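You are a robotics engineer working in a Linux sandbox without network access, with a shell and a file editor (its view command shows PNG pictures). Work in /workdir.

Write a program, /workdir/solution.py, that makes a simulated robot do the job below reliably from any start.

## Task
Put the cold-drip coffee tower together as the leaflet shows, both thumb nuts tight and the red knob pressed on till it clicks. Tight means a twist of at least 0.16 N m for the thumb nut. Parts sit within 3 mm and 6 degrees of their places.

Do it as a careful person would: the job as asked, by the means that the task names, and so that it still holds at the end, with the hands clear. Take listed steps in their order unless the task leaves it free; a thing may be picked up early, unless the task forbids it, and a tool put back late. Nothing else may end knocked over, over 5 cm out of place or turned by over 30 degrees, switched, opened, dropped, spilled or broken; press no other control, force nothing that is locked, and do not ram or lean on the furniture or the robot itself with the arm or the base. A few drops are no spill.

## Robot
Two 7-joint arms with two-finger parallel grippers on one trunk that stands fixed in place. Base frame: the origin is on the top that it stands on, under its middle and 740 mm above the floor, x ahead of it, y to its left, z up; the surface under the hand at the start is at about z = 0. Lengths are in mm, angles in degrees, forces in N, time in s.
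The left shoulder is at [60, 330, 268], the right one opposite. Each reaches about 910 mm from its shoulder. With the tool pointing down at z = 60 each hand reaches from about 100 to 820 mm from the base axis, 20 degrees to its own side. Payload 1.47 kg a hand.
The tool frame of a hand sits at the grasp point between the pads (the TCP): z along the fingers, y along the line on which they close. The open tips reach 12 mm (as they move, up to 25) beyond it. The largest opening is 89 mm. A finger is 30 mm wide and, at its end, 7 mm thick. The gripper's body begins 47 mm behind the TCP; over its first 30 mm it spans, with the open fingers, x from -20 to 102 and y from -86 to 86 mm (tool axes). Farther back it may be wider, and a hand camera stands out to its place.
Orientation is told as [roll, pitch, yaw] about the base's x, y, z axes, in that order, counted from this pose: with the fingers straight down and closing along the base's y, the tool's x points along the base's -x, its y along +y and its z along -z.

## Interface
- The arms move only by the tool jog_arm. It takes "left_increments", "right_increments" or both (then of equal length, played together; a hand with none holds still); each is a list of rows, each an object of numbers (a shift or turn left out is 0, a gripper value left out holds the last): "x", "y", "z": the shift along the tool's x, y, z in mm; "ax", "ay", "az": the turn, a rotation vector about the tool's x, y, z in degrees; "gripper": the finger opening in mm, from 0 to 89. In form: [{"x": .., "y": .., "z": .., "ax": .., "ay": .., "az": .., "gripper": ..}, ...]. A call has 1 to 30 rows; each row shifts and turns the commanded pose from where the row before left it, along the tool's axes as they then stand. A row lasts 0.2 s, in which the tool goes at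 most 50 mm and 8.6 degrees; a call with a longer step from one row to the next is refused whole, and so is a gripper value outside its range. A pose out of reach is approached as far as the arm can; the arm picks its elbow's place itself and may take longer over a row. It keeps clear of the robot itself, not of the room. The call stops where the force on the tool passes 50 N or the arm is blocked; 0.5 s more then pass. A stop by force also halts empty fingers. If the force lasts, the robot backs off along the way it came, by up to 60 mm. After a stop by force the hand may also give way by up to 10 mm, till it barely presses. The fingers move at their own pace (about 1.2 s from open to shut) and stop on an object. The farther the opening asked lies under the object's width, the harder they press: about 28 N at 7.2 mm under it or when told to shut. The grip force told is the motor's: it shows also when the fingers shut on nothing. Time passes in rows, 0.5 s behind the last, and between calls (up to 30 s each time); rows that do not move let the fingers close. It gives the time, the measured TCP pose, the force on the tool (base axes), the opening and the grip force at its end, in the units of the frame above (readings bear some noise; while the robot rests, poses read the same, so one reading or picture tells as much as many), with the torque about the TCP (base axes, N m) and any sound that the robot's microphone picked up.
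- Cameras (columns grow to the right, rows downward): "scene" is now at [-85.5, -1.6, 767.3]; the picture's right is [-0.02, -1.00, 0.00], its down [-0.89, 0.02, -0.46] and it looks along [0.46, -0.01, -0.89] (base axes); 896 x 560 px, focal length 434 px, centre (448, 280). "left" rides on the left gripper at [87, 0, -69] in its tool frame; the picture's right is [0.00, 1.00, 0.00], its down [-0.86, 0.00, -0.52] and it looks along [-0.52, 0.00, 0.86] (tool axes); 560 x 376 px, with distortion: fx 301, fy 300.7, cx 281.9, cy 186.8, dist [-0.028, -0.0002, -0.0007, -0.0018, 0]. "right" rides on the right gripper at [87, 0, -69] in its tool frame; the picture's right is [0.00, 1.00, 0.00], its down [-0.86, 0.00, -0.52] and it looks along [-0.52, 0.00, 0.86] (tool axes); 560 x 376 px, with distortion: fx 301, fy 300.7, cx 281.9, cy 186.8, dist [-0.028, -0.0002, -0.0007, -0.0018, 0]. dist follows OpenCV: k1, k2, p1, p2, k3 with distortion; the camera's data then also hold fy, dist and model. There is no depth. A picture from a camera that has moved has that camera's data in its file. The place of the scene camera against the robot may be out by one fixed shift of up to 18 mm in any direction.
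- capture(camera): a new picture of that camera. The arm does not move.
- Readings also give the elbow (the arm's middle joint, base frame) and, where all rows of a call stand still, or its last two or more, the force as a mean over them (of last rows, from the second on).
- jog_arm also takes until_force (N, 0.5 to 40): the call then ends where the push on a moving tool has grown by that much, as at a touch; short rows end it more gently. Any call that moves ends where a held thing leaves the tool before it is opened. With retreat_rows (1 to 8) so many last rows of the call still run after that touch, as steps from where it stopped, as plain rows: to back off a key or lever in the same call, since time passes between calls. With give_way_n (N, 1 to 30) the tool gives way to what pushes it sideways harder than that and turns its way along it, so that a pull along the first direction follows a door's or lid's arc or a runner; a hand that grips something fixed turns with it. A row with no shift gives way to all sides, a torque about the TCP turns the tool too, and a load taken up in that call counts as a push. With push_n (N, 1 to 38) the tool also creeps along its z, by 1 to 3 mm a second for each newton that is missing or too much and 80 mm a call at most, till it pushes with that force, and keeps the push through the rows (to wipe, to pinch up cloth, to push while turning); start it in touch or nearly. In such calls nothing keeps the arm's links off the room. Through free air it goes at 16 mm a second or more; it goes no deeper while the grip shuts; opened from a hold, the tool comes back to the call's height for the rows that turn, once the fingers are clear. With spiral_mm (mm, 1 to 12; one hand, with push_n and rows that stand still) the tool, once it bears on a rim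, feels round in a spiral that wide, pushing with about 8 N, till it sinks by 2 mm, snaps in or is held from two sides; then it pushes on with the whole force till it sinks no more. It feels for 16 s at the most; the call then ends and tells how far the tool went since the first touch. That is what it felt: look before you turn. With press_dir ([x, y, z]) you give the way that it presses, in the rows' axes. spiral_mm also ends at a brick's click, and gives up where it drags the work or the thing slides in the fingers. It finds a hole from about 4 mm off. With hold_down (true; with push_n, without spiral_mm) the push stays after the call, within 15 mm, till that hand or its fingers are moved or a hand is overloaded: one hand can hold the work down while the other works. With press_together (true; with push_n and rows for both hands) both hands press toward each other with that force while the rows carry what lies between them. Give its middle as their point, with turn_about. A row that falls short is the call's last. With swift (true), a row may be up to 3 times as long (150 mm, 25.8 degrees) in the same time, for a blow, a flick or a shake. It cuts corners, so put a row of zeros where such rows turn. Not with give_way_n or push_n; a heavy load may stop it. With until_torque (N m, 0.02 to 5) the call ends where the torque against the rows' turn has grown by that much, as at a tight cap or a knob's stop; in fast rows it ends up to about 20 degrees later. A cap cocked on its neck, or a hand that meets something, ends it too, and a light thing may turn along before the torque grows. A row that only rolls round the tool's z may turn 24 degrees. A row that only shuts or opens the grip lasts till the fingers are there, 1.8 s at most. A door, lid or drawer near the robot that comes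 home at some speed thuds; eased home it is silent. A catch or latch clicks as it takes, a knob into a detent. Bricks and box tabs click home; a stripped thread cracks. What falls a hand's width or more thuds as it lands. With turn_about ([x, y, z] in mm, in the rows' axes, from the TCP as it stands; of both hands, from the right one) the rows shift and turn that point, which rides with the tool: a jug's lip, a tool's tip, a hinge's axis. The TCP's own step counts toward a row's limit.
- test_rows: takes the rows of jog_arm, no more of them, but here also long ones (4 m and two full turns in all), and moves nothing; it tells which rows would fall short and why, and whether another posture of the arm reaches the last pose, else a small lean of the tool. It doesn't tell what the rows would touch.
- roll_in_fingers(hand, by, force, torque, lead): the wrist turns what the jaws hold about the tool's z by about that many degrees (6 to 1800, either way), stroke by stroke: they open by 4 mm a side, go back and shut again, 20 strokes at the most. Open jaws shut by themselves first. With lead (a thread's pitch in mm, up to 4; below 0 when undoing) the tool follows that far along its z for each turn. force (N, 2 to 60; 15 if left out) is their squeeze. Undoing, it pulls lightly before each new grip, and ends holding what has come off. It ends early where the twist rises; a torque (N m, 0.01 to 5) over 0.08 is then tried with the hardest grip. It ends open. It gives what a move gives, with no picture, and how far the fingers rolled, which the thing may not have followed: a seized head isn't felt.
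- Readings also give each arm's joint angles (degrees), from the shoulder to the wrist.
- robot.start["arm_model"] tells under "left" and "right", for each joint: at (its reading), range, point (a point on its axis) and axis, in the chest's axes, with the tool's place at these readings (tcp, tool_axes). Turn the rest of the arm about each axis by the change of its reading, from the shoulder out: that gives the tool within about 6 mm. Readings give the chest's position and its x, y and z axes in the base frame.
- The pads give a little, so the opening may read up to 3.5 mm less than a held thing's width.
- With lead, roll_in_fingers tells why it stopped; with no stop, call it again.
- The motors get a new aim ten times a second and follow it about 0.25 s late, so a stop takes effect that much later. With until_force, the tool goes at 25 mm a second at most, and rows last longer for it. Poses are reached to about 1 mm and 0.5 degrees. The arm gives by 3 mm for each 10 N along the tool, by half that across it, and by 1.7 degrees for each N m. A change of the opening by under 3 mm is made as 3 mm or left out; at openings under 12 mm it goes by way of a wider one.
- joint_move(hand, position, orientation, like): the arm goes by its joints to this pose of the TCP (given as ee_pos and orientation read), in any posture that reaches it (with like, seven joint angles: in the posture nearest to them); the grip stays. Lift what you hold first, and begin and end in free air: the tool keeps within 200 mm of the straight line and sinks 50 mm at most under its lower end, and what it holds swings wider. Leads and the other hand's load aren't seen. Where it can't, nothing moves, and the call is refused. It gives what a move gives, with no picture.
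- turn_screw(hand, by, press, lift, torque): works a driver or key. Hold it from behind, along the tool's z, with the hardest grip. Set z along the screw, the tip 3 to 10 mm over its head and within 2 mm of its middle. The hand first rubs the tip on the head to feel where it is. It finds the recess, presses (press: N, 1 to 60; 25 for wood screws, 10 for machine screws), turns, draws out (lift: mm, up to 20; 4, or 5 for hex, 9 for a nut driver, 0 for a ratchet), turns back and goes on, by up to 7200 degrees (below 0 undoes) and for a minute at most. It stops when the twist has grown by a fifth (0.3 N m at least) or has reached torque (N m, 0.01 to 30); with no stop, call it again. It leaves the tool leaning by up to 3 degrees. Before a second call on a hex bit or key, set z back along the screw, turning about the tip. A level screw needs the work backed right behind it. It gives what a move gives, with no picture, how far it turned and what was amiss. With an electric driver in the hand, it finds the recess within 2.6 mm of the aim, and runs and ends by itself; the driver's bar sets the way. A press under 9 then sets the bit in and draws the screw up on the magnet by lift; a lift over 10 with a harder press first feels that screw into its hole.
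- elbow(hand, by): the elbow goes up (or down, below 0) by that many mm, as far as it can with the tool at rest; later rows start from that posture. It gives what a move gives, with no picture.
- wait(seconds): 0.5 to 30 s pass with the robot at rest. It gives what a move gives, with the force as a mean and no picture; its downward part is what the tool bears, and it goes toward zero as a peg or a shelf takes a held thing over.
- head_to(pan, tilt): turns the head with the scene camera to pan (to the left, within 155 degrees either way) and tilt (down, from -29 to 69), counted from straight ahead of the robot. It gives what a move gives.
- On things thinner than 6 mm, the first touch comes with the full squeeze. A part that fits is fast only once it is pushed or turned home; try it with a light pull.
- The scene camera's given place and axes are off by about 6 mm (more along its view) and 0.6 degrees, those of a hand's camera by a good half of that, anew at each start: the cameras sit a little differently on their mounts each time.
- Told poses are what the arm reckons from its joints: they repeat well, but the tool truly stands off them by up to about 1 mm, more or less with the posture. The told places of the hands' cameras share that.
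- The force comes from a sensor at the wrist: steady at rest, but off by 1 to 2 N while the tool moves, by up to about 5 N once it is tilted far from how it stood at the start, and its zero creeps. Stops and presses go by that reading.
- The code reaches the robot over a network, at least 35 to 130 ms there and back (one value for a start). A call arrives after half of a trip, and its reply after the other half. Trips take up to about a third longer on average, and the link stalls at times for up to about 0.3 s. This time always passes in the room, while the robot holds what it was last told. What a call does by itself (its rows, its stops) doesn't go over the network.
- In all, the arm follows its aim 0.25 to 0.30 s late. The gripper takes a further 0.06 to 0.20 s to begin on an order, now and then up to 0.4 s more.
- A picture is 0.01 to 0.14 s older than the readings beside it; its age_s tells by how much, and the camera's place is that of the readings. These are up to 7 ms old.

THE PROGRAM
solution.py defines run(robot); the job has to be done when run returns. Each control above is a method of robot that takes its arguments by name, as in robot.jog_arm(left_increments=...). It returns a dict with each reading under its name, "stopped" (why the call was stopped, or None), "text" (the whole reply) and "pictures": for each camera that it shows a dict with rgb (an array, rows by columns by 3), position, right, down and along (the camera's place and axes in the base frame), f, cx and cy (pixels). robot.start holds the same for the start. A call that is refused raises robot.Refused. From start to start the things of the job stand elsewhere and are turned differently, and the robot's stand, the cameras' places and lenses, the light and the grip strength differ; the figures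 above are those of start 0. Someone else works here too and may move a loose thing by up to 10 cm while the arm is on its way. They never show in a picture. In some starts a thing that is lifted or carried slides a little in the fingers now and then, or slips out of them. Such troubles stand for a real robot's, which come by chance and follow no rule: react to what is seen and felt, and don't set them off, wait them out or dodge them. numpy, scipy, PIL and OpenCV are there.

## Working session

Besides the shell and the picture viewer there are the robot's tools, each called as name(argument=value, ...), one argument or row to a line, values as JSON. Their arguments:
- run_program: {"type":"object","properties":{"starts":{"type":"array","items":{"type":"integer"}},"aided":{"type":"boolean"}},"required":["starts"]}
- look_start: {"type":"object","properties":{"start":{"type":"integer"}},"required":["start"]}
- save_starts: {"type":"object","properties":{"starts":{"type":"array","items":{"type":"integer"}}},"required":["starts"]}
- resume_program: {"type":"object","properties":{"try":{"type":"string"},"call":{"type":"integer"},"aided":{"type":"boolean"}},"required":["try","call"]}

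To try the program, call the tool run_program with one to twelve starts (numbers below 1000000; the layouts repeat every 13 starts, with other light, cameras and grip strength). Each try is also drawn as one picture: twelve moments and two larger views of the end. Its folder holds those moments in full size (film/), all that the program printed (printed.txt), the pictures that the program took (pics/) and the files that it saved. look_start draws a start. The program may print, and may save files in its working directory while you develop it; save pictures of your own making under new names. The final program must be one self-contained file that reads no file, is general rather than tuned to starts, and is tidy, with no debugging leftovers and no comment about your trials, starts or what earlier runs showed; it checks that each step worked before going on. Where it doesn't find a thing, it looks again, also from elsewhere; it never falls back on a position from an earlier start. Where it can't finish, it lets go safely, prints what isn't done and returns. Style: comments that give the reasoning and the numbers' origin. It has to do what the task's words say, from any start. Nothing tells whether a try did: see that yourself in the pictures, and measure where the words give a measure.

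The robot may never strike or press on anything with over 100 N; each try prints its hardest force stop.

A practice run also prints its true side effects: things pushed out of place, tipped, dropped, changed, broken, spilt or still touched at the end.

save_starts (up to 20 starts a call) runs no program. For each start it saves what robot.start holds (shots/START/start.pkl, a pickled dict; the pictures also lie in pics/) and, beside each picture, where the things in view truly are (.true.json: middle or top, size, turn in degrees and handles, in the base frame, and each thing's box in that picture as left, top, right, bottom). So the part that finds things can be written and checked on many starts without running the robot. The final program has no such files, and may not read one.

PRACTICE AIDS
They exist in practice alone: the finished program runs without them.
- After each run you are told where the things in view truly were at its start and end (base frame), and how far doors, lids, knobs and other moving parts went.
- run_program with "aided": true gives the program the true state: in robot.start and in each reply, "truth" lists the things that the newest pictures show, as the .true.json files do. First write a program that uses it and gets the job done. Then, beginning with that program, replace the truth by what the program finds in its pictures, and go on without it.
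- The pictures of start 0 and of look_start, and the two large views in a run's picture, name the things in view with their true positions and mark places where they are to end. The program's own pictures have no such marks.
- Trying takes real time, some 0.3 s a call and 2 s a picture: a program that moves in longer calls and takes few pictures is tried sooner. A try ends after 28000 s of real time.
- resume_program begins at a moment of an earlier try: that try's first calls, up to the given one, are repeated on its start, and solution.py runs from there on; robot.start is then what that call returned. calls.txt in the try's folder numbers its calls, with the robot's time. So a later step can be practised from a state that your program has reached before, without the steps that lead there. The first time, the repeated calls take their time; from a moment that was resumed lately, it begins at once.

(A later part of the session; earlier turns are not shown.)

```bash
cd /workdir && cat src/40_arm.py && cat src/80_build.py
```

```text
# ---------------------------------------------------------------- arms

class Link:
    """The robot, the newest of each of its readings, and the sounds it has heard."""

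    def __init__(self, robot):
        self.robot, self.now, self.sounds = robot, dict(robot.start), []

    def __call__(self, control, **arguments):
        try:
            reply = getattr(self.robot, control)(**arguments)
        except self.robot.Refused as refusal:
            raise Refusal(f"{control} was refused: {refusal}") from None
        self.now.update(reply)
        if reply.get("heard"):
            self.sounds.append(str(reply["heard"]))
        return reply


class Arm:
    """One arm: its kinematics, its moves, its camera and what it holds."""

    def __init__(self, link, side):
        self.link, self.side = link, side
        model, chest = link.now["arm_model"][side], np.array(link.now["chest position"])
        chest_axes = np.array(link.now["chest axes"])
        self.rest = np.array(model["at"])
        self.limits = np.array(model["range"]) + (4, -4)
        self.pivots = np.array(model["point"]) @ chest_axes + chest
        self.axles = unit(np.array(model["axis"]) @ chest_axes)
        self.rest_p = np.array(model["tcp"]) @ chest_axes + chest
        self.rest_R = Rotation.from_matrix((np.array(model["tool_axes"]) @ chest_axes).T).as_matrix()
        self.shoulder = flat(self.pivots[0])
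        (p, R), picture = self.pose, link.now["pictures"][side]
        self.camera = (picture["position"] - p) @ R, np.array([picture[k] for k in ("right", "down", "along")]) @ R
        self.mount = np.zeros(7)  # the camera's mount error, see View.correct
        self.held = None  # the held thing, in the tool's frame
        self.grasp = None  # how it was gripped
        self.lost = None  # the last thing that slipped out, as it hung in the fingers
        self.balked = []  # poses that it has fallen short of
        self.set_home(self.raised(0))
        self.aim = self.pose  # rows add to the commanded pose, so it is tracked here

    def reading(self, name):
        return np.array(self.link.now[f"{self.side}_{name}"], float)

    @property
    def pose(self):
        angles = self.reading("orientation")
        return self.reading("ee_pos"), Rotation.from_euler("xyz", angles, degrees=True).as_matrix() @ DOWN

    @property
    def opening(self):
        return float(self.reading("grip_width"))

    @property
    def is_parked(self):
        return length(self.pose[0] - self.chain(self.home)[0]) < 10

    def chain(self, joints):
        """The tool's pose and each joint's point and axis at these angles."""
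        R, shift = np.eye(3), np.zeros(3)
        points, axles = np.zeros((7, 3)), np.zeros((7, 3))
        for k, change in enumerate(joints - self.rest):
            points[k], axles[k] = R @ self.pivots[k] + shift, R @ self.axles[k]
            R = R @ turn(self.axles[k] * change)
            shift = points[k] - R @ self.pivots[k]
        return R @ self.rest_p + shift, R @ self.rest_R, points, axles

    def polar(self, p, R):
        """Bearing and distance from the shoulder, and the hand's turn against that bearing."""
        out = flat(p) - self.shoulder
        return bearing(out), length(out), wrap(camera_side(R) - bearing(out))

    def solve(self, p, R):
        """Joint angles for a pose with the elbow straight up, or None. Past 150 degrees of wrist turn
        the arm would leave that posture by itself; far behind the shoulder it has no room to turn back."""
        around, _, twist = self.polar(p, R)
        if abs(twist) > 150 or abs(around) > 115:
            return None
        side = np.sign(self.shoulder[1])
        joints = np.array([-side * around, 0, 0, 90, 0, 90, side * twist])
        for _ in range(30):
            at, axes, points, axles = self.chain(joints)
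            # 200 mm count as much as a radian; the last row holds the third joint at zero.
            miss = np.r_[(p - at) / 200, np.radians(turn_vector(R @ axes.T)), -0.01 * np.radians(joints[2])]
            if length(miss[:6]) < 0.0005:
                return joints
            slope = np.vstack([np.cross(axles, at - points).T / 200, axles.T, 0.01 * np.eye(7)[2]])
            step = np.degrees(np.linalg.solve(slope.T @ slope + 1e-6 * np.eye(7), slope.T @ miss))
            joints = np.clip(joints + step * min(1, 25 / np.abs(step).max()), *self.limits.T)
        return None

    def may_balk(self, pose):
        """Whether a pose bends shoulder, elbow and wrist within 15 degrees of one that it has fallen short of."""
        pairs = [(self.solve(*pose), self.solve(*failed)) for failed in self.balked]
        return any(a is not None and b is not None and np.abs(a - b)[1::2].max() < 15 for a, b in pairs)

    def raised(self, around):
        """The posture with the hand drawn in high over everything, at that bearing."""
        return self.solve(self.shoulder + 230 * heading(around) + 540 * UP, tool_axes(around))

    def balls(self, joints):
        """Centres and radii of balls that cover the arm from the upper arm to the wrist."""
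        points = self.chain(joints)[2]
        links = [np.linspace(points[a], points[b], n) for a, b, n in ((1, 3, 6), (3, 5, 8), (5, 6, 3))]
        return np.vstack(links), np.r_[np.full(14, 62.0), 62, 58, 45]

    def set_home(self, joints):
        """Notes the posture in which it parks, and balls that cover it there, with hand and column."""
        centres, radii = self.balls(joints)
        ends = [self.chain(joints)[0] + 60 * UP, self.shoulder + 100 * UP, self.shoulder + 180 * UP]
        self.home, self.parked = joints, (np.vstack([centres, ends]), np.r_[radii, 105, 62, 62])

    def body(self):
        """The arm and its hand as they stand, as things that hide others."""
        (p, R), points = self.pose, self.chain(self.reading("joint angles"))[2]
        parts = [Thing("hand", p, R=R, solids=[Solid("black", -170, 30, 20, half=(75, 70), at=(25, 0))])]
        for a, b in zip(points[[1, 3, 5]], points[[3, 5, 6]]):
            along = Rotation.align_vectors([b - a], [UP])[0].as_matrix()
            parts.append(Thing("link", a, R=along, solids=[Solid("white", -60, length(b - a) + 60, 70)]))
        return parts

    def order(self, control, **arguments):
        """Sends a move and tells whether it was stopped. The pads give by up to
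        3.5 mm; if the fingers end closer than that, the held part is gone."""
        stopped = bool(self.link(control, **arguments)["stopped"])
        if self.held and self.opening < self.grasp.width - 3.5:
            self.lost, self.held, self.aim = self.held.carried_by(*self.pose), None, self.pose
            raise Trouble(f"the {self.lost.kind} slipped out of the fingers")
        return stopped

    def jog(self, rows, **options):
        options[f"{self.side}_increments"] = rows
        return self.order("jog_arm", **{name: value for name, value in options.items() if value is not None})

    def move(self, poses, step=40.0, touch=None, rest=1):
        """Goes through the poses in straight lines, `step` mm a row. With `touch`
        it stops at that many newtons. Tells whether it was stopped."""
        way = [self.aim]
        for p, R in poses:
            p0, R0 = way[-1]
            swing = turn_vector(R0.T @ R)
            n = int(max(length(p - p0) / step, length(swing) / 8)) + 1
            way += [(p0 + (p - p0) * k / n, R0 @ turn(swing * k / n)) for k in range(1, n + 1)]
        way += [way[-1]] * rest
        while len(way) > 1:
            leg, way = way[:31], way[30:]
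            rows = [dict(zip(("x", "y", "z", "ax", "ay", "az"), np.r_[(b - a) @ A, turn_vector(A.T @ B)].tolist()))
                    for (a, A), (b, B) in zip(leg, leg[1:])]
            if self.jog(rows, until_force=touch):
                # A stop leaves the commanded pose on the line, where the tool has got to.
                here = self.pose[0]
                line = [(a + (b - a) * share, A) for (a, A), (b, _) in zip(leg, leg[1:]) for share in np.linspace(0, 1, 41)]
                self.aim = min(line, key=lambda pose: length(pose[0] - here))
                return True
            self.aim = leg[-1]
        return False

    def go(self, poses, step=40.0, touch=None):
        """A move through free air, which must end where it was sent."""
        p, R = poses[-1]
        for _ in range(3):
            if self.move(poses, step, touch):
                raise Trouble(f"the {self.side} hand met something on its way")
            if length(self.pose[0] - p) < 2.0 and length(turn_vector(self.pose[1].T @ R)) < 0.8:
                return
            # A press leaves the commanded pose deeper than the tracked one; free air shows by how much.
            self.aim, poses = self.pose, [(p, R)]
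        self.balked.append((p, R))
        raise Trouble(f"the {self.side} hand fell short")

    def shift(self, by, step=40.0, touch=None):
        return self.move([(self.aim[0] + by, self.aim[1])], step, touch)

    def swing(self, joints):
        """Goes by the joints, all evenly, so the elbow stays up; rows would let it
        sag sideways. Legs of 50 degrees keep the tool near the straight line."""
        start = self.reading("joint angles")
        legs = int(np.abs(joints - start)[:4].max() / 50) + 1
        for like in np.linspace(start, joints, legs + 1)[1:]:
            p, R = self.chain(like)[:2]
            angles = Rotation.from_matrix(R @ DOWN).as_euler("xyz", degrees=True)
            try:
                stopped = self.order("joint_move", hand=self.side, position=p.tolist(),
                                     orientation=angles.tolist(), like=like.tolist())
            except Refusal:
                # The robot's own planner found no way; rows can follow the one that was checked here.
                note("refused", self.reading("joint angles"), like)
                self.go([self.chain(joints)[:2] for joints in np.linspace(self.reading("joint angles"), like, 12)[1:]])
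                continue
            self.aim = self.pose if stopped else (p, R)
            if stopped:
                raise Trouble(f"the {self.side} hand was stopped on its way")

    def press(self, force, rows=1, **yielding):
        """Pushes straight down with that force, giving way or feeling round as asked."""
        self.jog([{}] * rows, push_n=force, press_dir=(-UP @ self.pose[1]).tolist(), **yielding)
        self.aim = self.pose

    def roll(self, by, sink=0.0, step=24.0, torque=None):
        """Turns the tool about its z, going `sink` mm along it. With `torque` it stops
        at that many N m. Tells whether it was stopped."""
        n = int(abs(by) / step) + 1
        stopped = self.jog([{"az": by / n, "z": sink / n}] * n, until_torque=torque)
        self.aim = self.pose
        return stopped

    def grip(self, opening):
        self.jog([{"gripper": float(np.clip(opening, 0, 89))}])

    def let_go(self, opening):
        """Opens the hand, and gives what it held at the place where it is now."""
        part, self.held = self.held.carried_by(*self.pose), None
        self.grip(opening)
        return part

    def skin(self, opening=None):
        """Points on the hand and on what it holds, in the tool's frame."""
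        own = hand_points(round(self.opening if opening is None else opening))
        return np.vstack([own, self.held.rims()]) if self.held else own

    def look(self, near):
        """A picture from the hand's camera, once the arm has come to rest."""
        self.order("wait", seconds=0.5)
        picture, (p, R) = self.link("capture", camera=self.side)["pictures"][self.side], self.pose
        # The camera's told place wanders by 1 mm against the tool's; a held part must not.
        right, down, along = self.camera[1] @ R.T
        picture = dict(picture, position=p + R @ self.camera[0], right=right, down=down, along=along)
        view = View(picture, [fingers(p, R, self.opening)] + near)
        view.correct(self.mount)
        return view


# ---------------------------------------------------------------- building

NUT_DOWN = 206.0  # mm; the foot of a nut that bears on the beech shelf
STROKE = 138.0  # degrees that the wrist turns to either side of its middle
PARALLAX = 0.6  # mm that a part which looks centred is too far toward the camera (felt at the chamfers)


class Builder(Handler):
    """Sets held parts into the tower, tightens the nuts and presses the knob on."""

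    def find_tower(self, view, but=()):
        """Looks where the base is, unless the shelves and the hand hide nearly all of it."""
        base, others = self.base.moved(self.base.p), self.things(self.base) + list(but)
        if len(model_edges(base, view, others)[0]) < 25:
            return
        found, = fit([(base, (3, 3, 0.3, 0.1, 0.1, 1))], [view], others, reaches=(6, 4, 3, 2, 2))
        if found < 0.33:
            base = self.base.moved(self.base.p)
            found = fit_near(base, (8, 8, 0.3, 0.1, 0.1, 3), [view], others)
        note("tower", found, base.p, base.yaw)
        if found < 0.27:
            raise Trouble("the tower doesn't show where it was")
        self.move_tower(base)

    def measure(self, step, arm, close=True):
        """Looks where the tower and the held part are, in one and the same
        picture, so that the errors of arm and camera fall out."""
        view = self.look(arm)
        self.find_in_hand(arm, view)
        part = arm.held.carried_by(*arm.pose)
        self.find_tower(view, [part])
        onto = next(t for t in self.tower if t.kind == step.onto)
        if onto is not self.base and close:
            # The fit starts on the tower's axis each time, so that one which went astray isn't built on.
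            onto.p[:2] = self.base.p[:2]
            before = onto.p
            spread = (1.5, 1.5, 0.2, 0.1, 0.1, 0 if onto.is_round else 0.3)
            seen, = fit([(onto, spread)], [view], self.things(onto) + [part], reaches=(7, 5, 3, 2, 2))
            note("onto", seen, onto.p - before)
            if seen < 0.25 and onto is self.tower[-1]:
                raise Trouble(f"the {onto.kind} has been knocked out of place")

    def line_up(self, arm, goal, above):
        """Brings the held part's foot to `above` mm over the goal, within half a millimetre.

        The motors take no step under 1 mm or half a degree, so the hand backs off
        by more than that and comes again, which lands anew to about 0.25 mm."""
        for attempt in range(6):
            part = arm.held.carried_by(*arm.pose)
            miss = goal.p + above * UP - part.p
            twist = 0.0 if part.is_round else wrap(goal.yaw - part.yaw, 180)
            if length(miss[:2]) + POST_X * abs(np.radians(twist)) / 2 < 0.4 + 0.05 * attempt and abs(miss[2]) < 1.5:
                break
            gain = 1.0 if attempt == 0 else 0.6
            p, R = arm.aim[0] + gain * miss, turn_z(gain * twist) @ arm.aim[1]
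            arm.move([(p + (2.5, 2.5, 4), turn_z(0 if part.is_round else 1.5) @ R), (p, R)], rest=2, touch=20)
        note("  line", attempt, miss, twist)

    def aim_at_seat(self, step, arm, camera, above, aside=0.0):
        """Measures anew and lines the held part up over its seat, `aside` mm toward the camera."""
        self.measure(step, arm)
        goal = self.seat_of(step)
        goal.p += (aside - PARALLAX) * heading(camera)
        p, R = self.pose_for(arm, goal, camera)
        if arm.move([(p + above * UP, R)], step=5, rest=2, touch=12) and arm.pose[0][2] > p[2] + above + 4:
            raise Trouble(f"something is in the way of the {step.kind}")
        self.line_up(arm, goal, above)

    def ease_in(self, step, arm):
        """Pushes the held part down while the hand gives way to the chamfers, and gives how far it is over its seat."""
        arm.press(10, rows=20, give_way_n=1)
        note("eased", arm.held.carried_by(*arm.pose).p[2] - step.seat, arm.pose[0], arm.reading("force"))
        return arm.held.carried_by(*arm.pose).p[2] - step.seat

    def lower(self, step, arm, force):
        """Lowers the held part till it bears with that force, and gives how far it is still over its seat."""
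        return self.sink(arm, step.seat - (arm.pose[1] @ arm.held.p)[2], force)

    def insert(self, step, arm, camera):
        """Lowers the held part into its seat. Where it stands on a rim, the hand gives way
        to the chamfers, then feels round for the hole, then lifts it and looks again."""
        # A shelf rubs on both posts, and its chamfers have to shove the arm aside.
        force, above, before = 7 if arm.held.is_round else 12, step.entry + 4, np.inf
        for attempt in range(4):
            self.aim_at_seat(step, arm, camera, above)
            left = self.lower(step, arm, force)
            # Giving way lets the wrist turn too, which would jam a shelf on its posts.
            if left > 2 and arm.held.is_round:
                left = self.ease_in(step, arm)
            if left > 2:
                self.find_in_hand(arm, self.look(arm))
                left = self.lower(step, arm, force)
            if left > max(2, min(8, step.entry - 3)):
                arm.press(7, spiral_mm=3 + attempt)
                left = self.lower(step, arm, force)
            # Well inside, or no deeper on the third try: it may be home and have slid in the fingers.
            if left < 2 or left < 8 and (left < step.entry - 8 or attempt > 1 and abs(left - before) < 1):
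                return
            above, before = min(left + 6, step.entry + 4), left
            arm.shift(7 * UP)
        raise Trouble(f"the {step.kind} doesn't go into its seat")

    def slip_on(self, step, arm, camera):
        """Lowers a nut or the knob over its pin. A push on its rim would tip it in the fingers, so it
        is lifted and tried a little farther or nearer, which is what the camera judges least well."""
        for attempt, aside in enumerate((0, -1.2, 1.2, 0, -2.4, 2.4)):
            self.aim_at_seat(step, arm, camera, step.entry + 4, aside)
            left = self.lower(step, arm, 5)
            # A nut that stands under the post's flat top is on the chamfer, and will slide in.
            if step.kind == "nut" and left > 2.8 and (left < step.entry - 0.8 or attempt > 2):
                left = self.ease_in(step, arm)
            if abs(left) < 2.8:
                return
            arm.shift((step.entry + 10 - left) * UP, step=10)
        raise Trouble(f"the {step.kind} doesn't go over its pin")

    def sits_right(self, part, step):
        """Whether a part is down in its seat and upright, within the 3 mm and 6 degrees that
        are asked. The seat then holds it sideways better than the camera can tell."""
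        off = part.p - self.seat_of(step).p
        # A nut may be anywhere down its thread, which also sets it straight.
        lowest, lean = (NUT_DOWN - step.seat, 15) if step.kind == "nut" else (0, 4.5)
        return length(off[:2]) < 4.5 and lowest - 3 < off[2] < 2.4 and part.lean < lean

    def place(self, step, arm):
        """Brings the held part into the tower, lets go, and looks whether it sits right."""
        seat = self.seat_of(step)
        grasp = self.side_for_seat(seat, arm.grasp)
        note("place", grasp[2:], grasp.score)
        if not np.isfinite(grasp.score):
            raise Trouble(f"the hand has no room to bring the {step.kind} in")
        high = self.over_tower(seat)
        p, R = self.pose_for(arm, seat, grasp.camera)
        self.travel(arm, p + high * UP, R)
        self.measure(step, arm, close=False)
        p, R = self.pose_for(arm, self.seat_of(step), grasp.camera)
        arm.go([(p + high * UP, R)])
        try:
            # A touch on the way down is left to the insertion, which lifts and looks again.
            arm.move([(p + (step.entry + 10) * UP, R)], step=5, touch=TOUCH)
            (self.slip_on if step.kind in BLIND else self.insert)(step, arm, grasp.camera)
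            part = arm.let_go(grasp.opening)
            part.p[2] = seat.p[2]
            self.tower.append(part)
            # From 30 mm higher the part is in the middle of the picture.
            arm.shift(30 * UP, step=15)
            view = self.look(arm)
        finally:
            if not arm.held:
                arm.grip(grasp.opening)
            arm.move([(flat(arm.aim[0]) + (p[2] + high + 10) * UP, arm.aim[1])], step=15)
        self.find_tower(view)
        found = fit_near(part, (1.5, 1.5, 1, 1, 1, 0 if part.is_round else 1), [view], self.things(part))
        note("check", found, self.base.local(part.p), part.lean)
        if found < 0.35 or not self.sits_right(part, step):
            raise Trouble(f"the {step.kind} doesn't seem to sit right")

    def arms_for(self, spot):
        """The arm that is out already first, else the one that reaches the spot with more ease."""
        return sorted(self.arms, key=lambda arm: (arm.is_parked, abs(length(flat(spot) - arm.shoulder) - 430)))

    def pull_up(self, arm, width):
        """Turns a nut that is down against the shelf, and tells whether the wrist felt 0.18 N m:
        the 0.16 that are asked and the reading's noise. The pads slip at about 0.25 N m,
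        so turning on over two more of the nut's twelve corners can't strip the thread."""
        arm.order("wait", seconds=0.5)
        zero = arm.reading("wrist_torque")[2]
        arm.grip(width - 10)
        # Shutting on the corners twists the wrist by itself, and the stop counts from there.
        twist = arm.reading("wrist_torque")[2] - zero
        felt = arm.roll(150, step=5.2, torque=float(np.clip(0.18 - twist, 0.05, 0.4)))
        note("pull", twist, felt, arm.polar(*arm.pose)[2], arm.reading("force"), arm.reading("wrist_torque")[2] - zero)
        arm.roll(65, step=5)
        note("pulled", arm.reading("force"), arm.reading("wrist_torque")[2] - zero)
        return felt

    def tighten(self, step):
        """Runs a nut down in strokes of the wrist, and pulls it up past the torque that is asked."""
        nut = self.tower[-1]
        # The fingertips stay 5 mm over the shelf, and have the knurl at any height of the nut.
        p = flat(self.seat_of(step).p) + (NUT_DOWN + 5 + tip_reach(step.width)) * UP
        for arm in self.arms_for(p):
            turns = [tool_axes(bearing(p - arm.shoulder) + twist) for twist in np.linspace(STROKE, -STROKE, 12)]
            if self.way_gap(arm, [(p, R) for R in turns], hand_points(step.width + 10), self.tower) > 3:
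                break
        else:
            raise Trouble("no hand has room to turn the nut")
        R = turns[0]
        arm.grip(step.width + 10)
        self.travel(arm, p + 30 * UP, R)
        self.find_tower(self.look(arm))
        p[:2] = self.seat_of(step).p[:2]
        arm.go([(p + 30 * UP, R)])
        try:
            arm.go([(p + 4 * UP, R)], step=5, touch=TOUCH)
            down = False
            # The nut goes down in six turns, or eight strokes.
            for stroke in range(16):
                arm.move([(p + (2, 2, 4), R), (p, R)], rest=2)
                if not down:
                    arm.grip(step.width - 10)
                    if arm.opening < step.width - 3.5:
                        raise Trouble("the nut isn't on its post")
                    # The thread's lead is 1 mm a turn; running free, the nut takes under 0.05 N m.
                    down = arm.roll(2 * STROKE, sink=2 * STROKE / 360, torque=0.1)
                    note("stroke", stroke, down, arm.polar(*arm.pose)[2], arm.pose[0] - p, arm.reading("force"), arm.reading("wrist_torque"))
                elif self.pull_up(arm, step.width):
                    break
                arm.grip(step.width + 10)
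                arm.roll(arm.polar(*arm.pose)[2] - STROKE)
            else:
                raise Trouble("the nut doesn't come tight")
        finally:
            arm.grip(step.width + 10)
            arm.shift(30 * UP, step=10)
        view, nut.p = self.look(arm), flat(p) + NUT_DOWN * UP
        found, raised = (fit([(t, (1, 1, 0.5, 0.5, 0.5, 0))], [view], self.things(nut), reaches=(4, 3, 2, 2))[0]
                         for t in (nut, nut.moved(nut.p + 5 * UP)))
        note("nut", found, raised, self.base.local(nut.p))
        # One that stopped early may be cross-threaded, or was part of the way down already.
        if stroke < 6 and found <= raised:
            raise Trouble("the nut isn't down on the shelf")

    def press_on(self):
        """Presses on the knob with the shut fingers, harder and harder, till it clicks."""
        knob = self.tower[-1]
        top = knob.p + (knob.height + tip_reach(0)) * UP
        for arm, twist in itertools.product(self.arms_for(top), (0, 45, -45, 90, -90)):
            R = tool_axes(bearing(top - arm.shoulder) + twist)
            if self.way_gap(arm, [(top + 5 * UP, R)], hand_points(0), [knob]) > 8:
                break
        else:
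            raise Trouble("no hand has room over the knob")
        self.travel(arm, top + 30 * UP, R)
        arm.grip(0)
        try:
            for force in (18, 28, 38, None):
                arm.go([(top + 8 * UP, R)], step=5)
                arm.move([(top - 8 * UP, R)], step=1.5, touch=TOUCH)
                if force:
                    # Under load the arm drifts sideways; giving way spares the tower that.
                    arm.press(force, rows=12, give_way_n=3)
                else:
                    # Push fits take up to 45 N, more than can be asked for: this ends at the robot's own 50 N.
                    arm.shift(-32 * UP, step=1.2)
                note("press", force, arm.pose[0] - top, arm.reading("force"), self.link.sounds)
                if "snap" in self.link.sounds:
                    return
        finally:
            arm.go([(top + 40 * UP, R)], step=15)
        raise Trouble("the knob doesn't click")
```

```bash
cd /workdir && cat src/00_head.py && sed -n 1,200p src/10_shapes.py
```

```text
"""Assembles the cold-drip coffee tower in the leaflet's order.

The parts are known by colour and shape. The cameras are trued on the tower's
base; then each part is found on the table, gripped from a side that leaves
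room, and lined up over its seat from a picture that shows both. It is lowered
by feel, and looked at once more. The nuts are turned till the wrist feels the
torque, and the knob is pressed till the microphone hears it snap.

Whenever a check fails, the hands are freed and the table is looked over again;
a part that was moved or has fallen is found, stood up if need be, and taken anew.

Lengths are in mm, angles in degrees, places in the robot's base frame.
"""

import collections
import contextlib
import functools
import itertools

import cv2
import numpy as np
from scipy.spatial import ConvexHull
from scipy.spatial.transform import Rotation

UP = np.array([0.0, 0.0, 1.0])
DOWN = np.diag([-1.0, 1.0, -1.0])  # the tool's axes at roll = pitch = yaw = 0
SEE_THROUGH = ("glass", "blue")
BLIND = ("nut", "knob")  # small parts with a blind hole in the foot, which hides the pin that they go on


def heading(degrees):
    a = np.radians(degrees)
    return np.stack([np.cos(a), np.sin(a), np.zeros_like(a)], -1)


def bearing(v):
    return float(np.degrees(np.arctan2(v[1], v[0])))


def wrap(degrees, period=360):
    return (degrees + period / 2) % period - period / 2


def turn(vector):
    """The rotation matrix of a rotation vector in degrees."""
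    return cv2.Rodrigues(np.radians(np.asarray(vector, float)))[0]


def turn_z(degrees):
    return turn(UP * degrees)


def turn_vector(R):
    return Rotation.from_matrix(R).as_rotvec(degrees=True)


def righting(axis):
    """The shortest turn that stands an axis upright."""
    across = np.cross(axis, UP)
    return turn(unit(across) * np.degrees(np.arctan2(length(across), axis[2])))


def unit(v):
    return v / np.maximum(np.linalg.norm(v, axis=-1, keepdims=True), 1e-9)


def flat(v):
    """A vector's level part."""
    return np.asarray(v, float) * (1, 1, 0)


def length(v):
    return float(np.linalg.norm(v))


def first(row):
    return row[0]


def tool_axes(camera, tilt=0.0):
    """The tool's axes with the fingers down and the camera on the side of that
    bearing; `tilt` swings the fingertips toward the camera's side."""
    return turn_z(camera + 180) @ DOWN @ turn((0, tilt, 0))


def camera_side(R):
    """The bearing of the hand's camera; the closing line gives it at any tilt."""
    return bearing(R[:, 1]) + 90


class Trouble(Exception):
    """Something did not go as planned."""


class Refusal(Trouble):
    """A move can't be made; the hand has touched nothing."""


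# ---------------------------------------------------------------- shapes

class Solid:
    """An upright prism in its thing's frame: a rectangle of half sizes `half`
    grown by the radius r (r_top at the top), so a cylinder if half is zero.
    `holes` are (x, radius) pairs on its long axis; one sees `through` some."""

    def __init__(self, colour, z0, z1, r, r_top=None, half=(0, 0), at=(0, 0), holes=(), through=False):
        self.colour, self.z0, self.z1, self.holes, self.through = colour, z0, z1, holes, through
        self.r0, self.r1 = r, r if r_top is None else r_top
        self.half, self.at = np.array(half, float), np.array(at, float)

    def distance(self, pts):
        """Signed distance of points from the surface, below 0 inside."""
        xy = pts[..., :2] - self.at
        z = pts[..., 2]
        q = np.abs(xy) - self.half
        side = np.linalg.norm(np.maximum(q, 0), axis=-1) + np.minimum(q.max(-1), 0)
        side = side - np.interp(z, (self.z0, self.z1), (self.r0, self.r1))
        for x, r in self.holes:
            side = np.maximum(side, r - np.hypot(xy[..., 0] - x, xy[..., 1]))
        lid = np.maximum(self.z0 - z, z - self.z1)
        outside = np.hypot(np.maximum(side, 0), np.maximum(lid, 0))
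        return outside + np.minimum(np.maximum(side, lid), 0)

    def outline(self, top, step):
        """Points about `step` apart round the top or foot, and their outward normals."""
        r, z = (self.r1, self.z1) if top else (self.r0, self.z0)
        n = max(2, int(r * np.pi / 2 / step + 0.5))
        signs = np.array([(1, 1), (-1, 1), (-1, -1), (1, -1), (1, 1)]) * self.half
        pts, normals = [], []
        for k in range(4):
            arc = heading(90 * (k + (np.arange(n) + 0.5) / n))
            m = int(np.linalg.norm(signs[k + 1] - signs[k]) / step)
            along = (np.arange(m)[:, None] + 0.5) / max(m, 1)
            side = np.tile(heading(90 * (k + 1)), (m, 1))
            core = np.vstack([np.tile(signs[k], (n, 1)), signs[k] + along * (signs[k + 1] - signs[k])])
            normals.append(np.vstack([arc, side]))
            pts.append(np.c_[core + self.at, np.full(n + m, z)] + r * normals[-1])
        return np.vstack(pts), np.vstack(normals)

    def hole_outline(self, hole, top, step):
        """Points round a hole's upper or lower rim, and their normals into the hole."""
        x, r = hole
        n = max(16, int(2 * np.pi * r / step))
        out = heading(360 * np.arange(n) / n)
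        return np.r_[self.at + (x, 0), self.z1 if top else self.z0] + r * out, -out


def post(x):
    return [Solid("brass", 22.4, 24, 11.2, at=(x, 0)), Solid("brass", 24, 118.3, 7.75, at=(x, 0)),
            Solid("brass", 118.3, 195.5, 5.35, at=(x, 0)), Solid("brass", 195.5, 216.3, 2.93, at=(x, 0))]


def board(colour, holes):
    """A shelf: 10 mm thick, but its outline is that of the 9.3 mm under the chamfer."""
    return [Solid(colour, 0, 9.3, 8, half=(67, 21), holes=holes, through=True)]


# The kit's sizes, measured in close views from the hand cameras. Every thing's
# frame has its origin under the middle of its foot, x along its length.
POST_X = 58.0
SHAPES = {
    "base": [Solid("black", 0, 22.4, 1, half=(84, 54), holes=[(0, 30)])] + post(-POST_X) + post(POST_X),
    "carafe": [Solid("glass", 0, 28.4, 29), Solid("green", 28.4, 34.9, 29.2, holes=[(0, 28.5)]),
               Solid("glass", 34.9, 41.3, 29.2), Solid("glass", 41.3, 51, 29.2, 22.3),
               Solid("glass", 51, 62, 22.5, holes=[(0, 19.7)])],
    "funnel": [Solid("black", 0, 7, 18.5), Solid("black", 7, 17, 24)],
    "walnut": board("brown", [(-POST_X, 6.1), (0, 21.9), (POST_X, 6.1)]),
    "cylinder": [Solid("glass", 0, 29.5, 21), Solid("red", 29.5, 39.7, 26, holes=[(0, 21)]),
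                 Solid("glass", 39.7, 58, 21.2, holes=[(0, 18.8)])],
    "filter": [Solid("white", 0, 2, 17), Solid("white", 2, 72, 3)],
    "dish": [Solid("brass", 0, 6, 17, holes=[(0, 4.4)]), Solid("brass", 6, 15, 22.9, holes=[(0, 20)])],
    "beech": board("beech", [(-POST_X, 3.6), (0, 14.8), (POST_X, 3.6)]),
    "nut": [Solid("brass", 0, 5, 7.7), Solid("brass", 5, 15.1, 11.6), Solid("brass", 15.1, 17.8, 8.5, 4.5)],
    "tank": [Solid("blue", 0, 19.5, 14), Solid("blue", 19.5, 78, 28.1, holes=[(0, 25.8)])],
    "valve": [Solid("brass", 0, 8, 3.5), Solid("brass", 8, 30, 7.3), Solid("brass", 30, 33, 12.4),
              Solid("brass", 33, 98, 4), Solid("brass", 98, 107.5, 2.45)],
    "lid": [Solid("brown", 0, 6.5, 24.4), Solid("brown", 6.5, 14.5, 28.1, holes=[(0, 4.7)])],
    "knob": [Solid("red", 0, 2.7, 7.3, 9.85), Solid("red", 2.7, 13.2, 9.85), Solid("red", 13.2, 16, 9.85, 7.1)],
    "holder": [Solid("beech", 0, 32, 2, half=(60, 28), holes=[(-25, 15)])],
    # The leaflet leans back on a prop; steps of a staircase stand for its slope, with 9 mm for the error of its place.
    "leaflet": [Solid("white", 22 * k, 22 * k + 22, 10, half=(209, 95 - 8 * k), at=(0, 8 * k)) for k in range(12)],
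    # The robot's own camera mast: pedestal, plate and the pole that leans back.
    "mast": [Solid("black", 0, 50, 51), Solid("black", 50, 84, 38),
             Solid("black", 84, 101, 4, half=(85, 21), at=(-22, 0))]
            + [Solid("black", z, z + 100, 16, half=(12, 0), at=(7 - 0.2 * z, 0)) for z in range(101, 601, 100)],
    # The flange and column under one of its shoulders.
    "column": [Solid("white", 0, 15, 64), Solid("white", 15, 200, 48), Solid("white", 200, 330, 70)],
}


class Thing:
    """A shape at a place: position `p` of its foot and rotation `R`."""

    def __init__(self, kind, p, yaw=0.0, R=None, solids=None):
        self.kind, self.p = kind, np.array(p, float)
        self.R = turn_z(yaw) if R is None else R
        self.solids = solids or SHAPES[kind]
        self.height = max(s.z1 for s in self.solids)
        self.is_round = not any(s.half.any() for s in self.solids)
        self.radius = max(np.linalg.norm(np.abs(s.at) + s.half) + max(s.r0, s.r1) for s in self.solids)

    @property
    def yaw(self):
        return bearing(self.R[:, 0])

    @property
    def middle(self):
        return self.p + self.R[:, 2] * self.height / 2

    @property
    def lean(self):
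        """Degrees between its axis and the upright."""
        return float(np.degrees(np.arccos(np.clip(self.R[2, 2], -1, 1))))

    @property
    def is_toppled(self):
        """On its side or upside down; a shelf is alike from both sides, and is never taken for that."""
        return self.is_round and self.lean > 45

    @property
    def stands(self):
        """Upright on the table, on a shelf that lies there, or in the holder."""
        return self.lean < 3 and self.p[2] < 12

    def world(self, pts):
        return np.asarray(pts, float) @ self.R.T + self.p

    def local(self, pts):
        return (np.asarray(pts, float) - self.p) @ self.R

    def moved(self, p, R=None):
        return Thing(self.kind, p, R=self.R if R is None else R, solids=self.solids)

    def seen_from(self, p, R):
        """The thing in the frame of a tool at that pose."""
        return self.moved((self.p - p) @ R, R.T @ self.R)

    def carried_by(self, p, R):
        """The reverse: a thing given in a tool's frame, with the tool at that pose."""
        return self.moved(p + R @ self.p, R @ self.R)

    def distance(self, pts, clear=False, exact=40):
        """Signed distance of world points, a lower bound beyond `exact` mm.
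        With `clear`, glass counts as air."""
        local = self.local(pts)
        rough = np.maximum(np.hypot(local[..., 0], local[..., 1]) - self.radius, local[..., 2] - self.height)
        near = rough < exact
        if near.any():
            found = [s.distance(local[near]) for s in self.solids if not (clear and s.colour in SEE_THROUGH)]
            rough[near] = np.min(found, axis=0) if found else exact
        return rough

    def rims(self):
        """World points round the top and foot of each of its solids."""
        return self.world(np.vstack([s.outline(top, 6)[0] for s in self.solids for top in (False, True)]))


def tip_reach(opening):
    """How far the fingertips stand beyond the TCP (found by touching the table)."""
    return float(np.interp(opening, (0, 15, 30, 45, 60, 75, 89), (24.4, 25.3, 25.0, 23.8, 21.1, 17.5, 12.6)))


def fingers(p, R, opening):
    """The two fingers of a hand at that pose, as a thing that hides others."""
    tip = tip_reach(opening)
    solids = []
    for side in (-1, 1):
        solids += [Solid("black", tip - 12, tip, 0.5, half=(15.5, 3.5), at=(0, side * (opening / 2 + 3.5))),
                   Solid("black", tip - 42, tip - 10, 0.5, half=(15.5, 7.5), at=(0, side * (opening / 2 + 7.5))),
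                   Solid("black", -70, tip - 38, 0.5, half=(15.5, 18), at=(0, side * (opening / 2 + 20)))]
    return Thing("fingers", p, R=R, solids=solids)


def box(x, y, z):
    """Points 5 mm apart over the faces of a box, given as three (from, to) pairs."""
    ticks = [np.linspace(a, b, int(abs(b - a) / 5) + 2) for a, b in (x, y, z)]
    pts = np.stack(np.meshgrid(*ticks), -1).reshape(-1, 3)
    return pts[((pts == pts.min(0)) | (pts == pts.max(0))).any(1)]


@functools.lru_cache(maxsize=None)
def hand_points(opening):
    """The hand's skin in its tool frame, as measured in the other hand's pictures."""
    tip, inner = tip_reach(opening), opening / 2
    knuckle = np.interp(opening, (0, 24, 58, 89), (56, 65, 79, 87))
    knuckle_z = tip - np.interp(opening, (0, 24, 58, 89), (62, 67, 74, 80))
    half = [box((-15.5, 15.5), (inner, inner + 7.5), (tip - 11, tip)),
            box((-16, 16), (inner, inner + 15), (tip - 45, tip - 10))]
    for share in np.linspace(0, 1, 9):
        y, z = inner + 17 + share * (knuckle - inner - 17), tip - 45 + share * (knuckle_z - tip + 45)
        half += [box((-8, 8), (y - 4, y), (z - 4, z + 3))]
    half += [box((-8, 8), (52, knuckle), (knuckle_z - 20, knuckle_z))]
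    body = [box((-x, x), (-53, 53), z) for x, z in ((21, (-77, -47)), (30, (-105, -77)), (37, (-160, -105)))]
    camera = [box((-57, -30), (-18, 18), (-121, -79)), box((78, 114), (-14, 14), (-102, -66))]
    camera += [box((x, x + 4), (-6, 6), (0.62 * x - 152, 0.62 * x - 136)) for x in range(37, 80, 6)]
    return np.vstack(half + [pts * (1, -1, 1) for pts in half] + body + camera)
```

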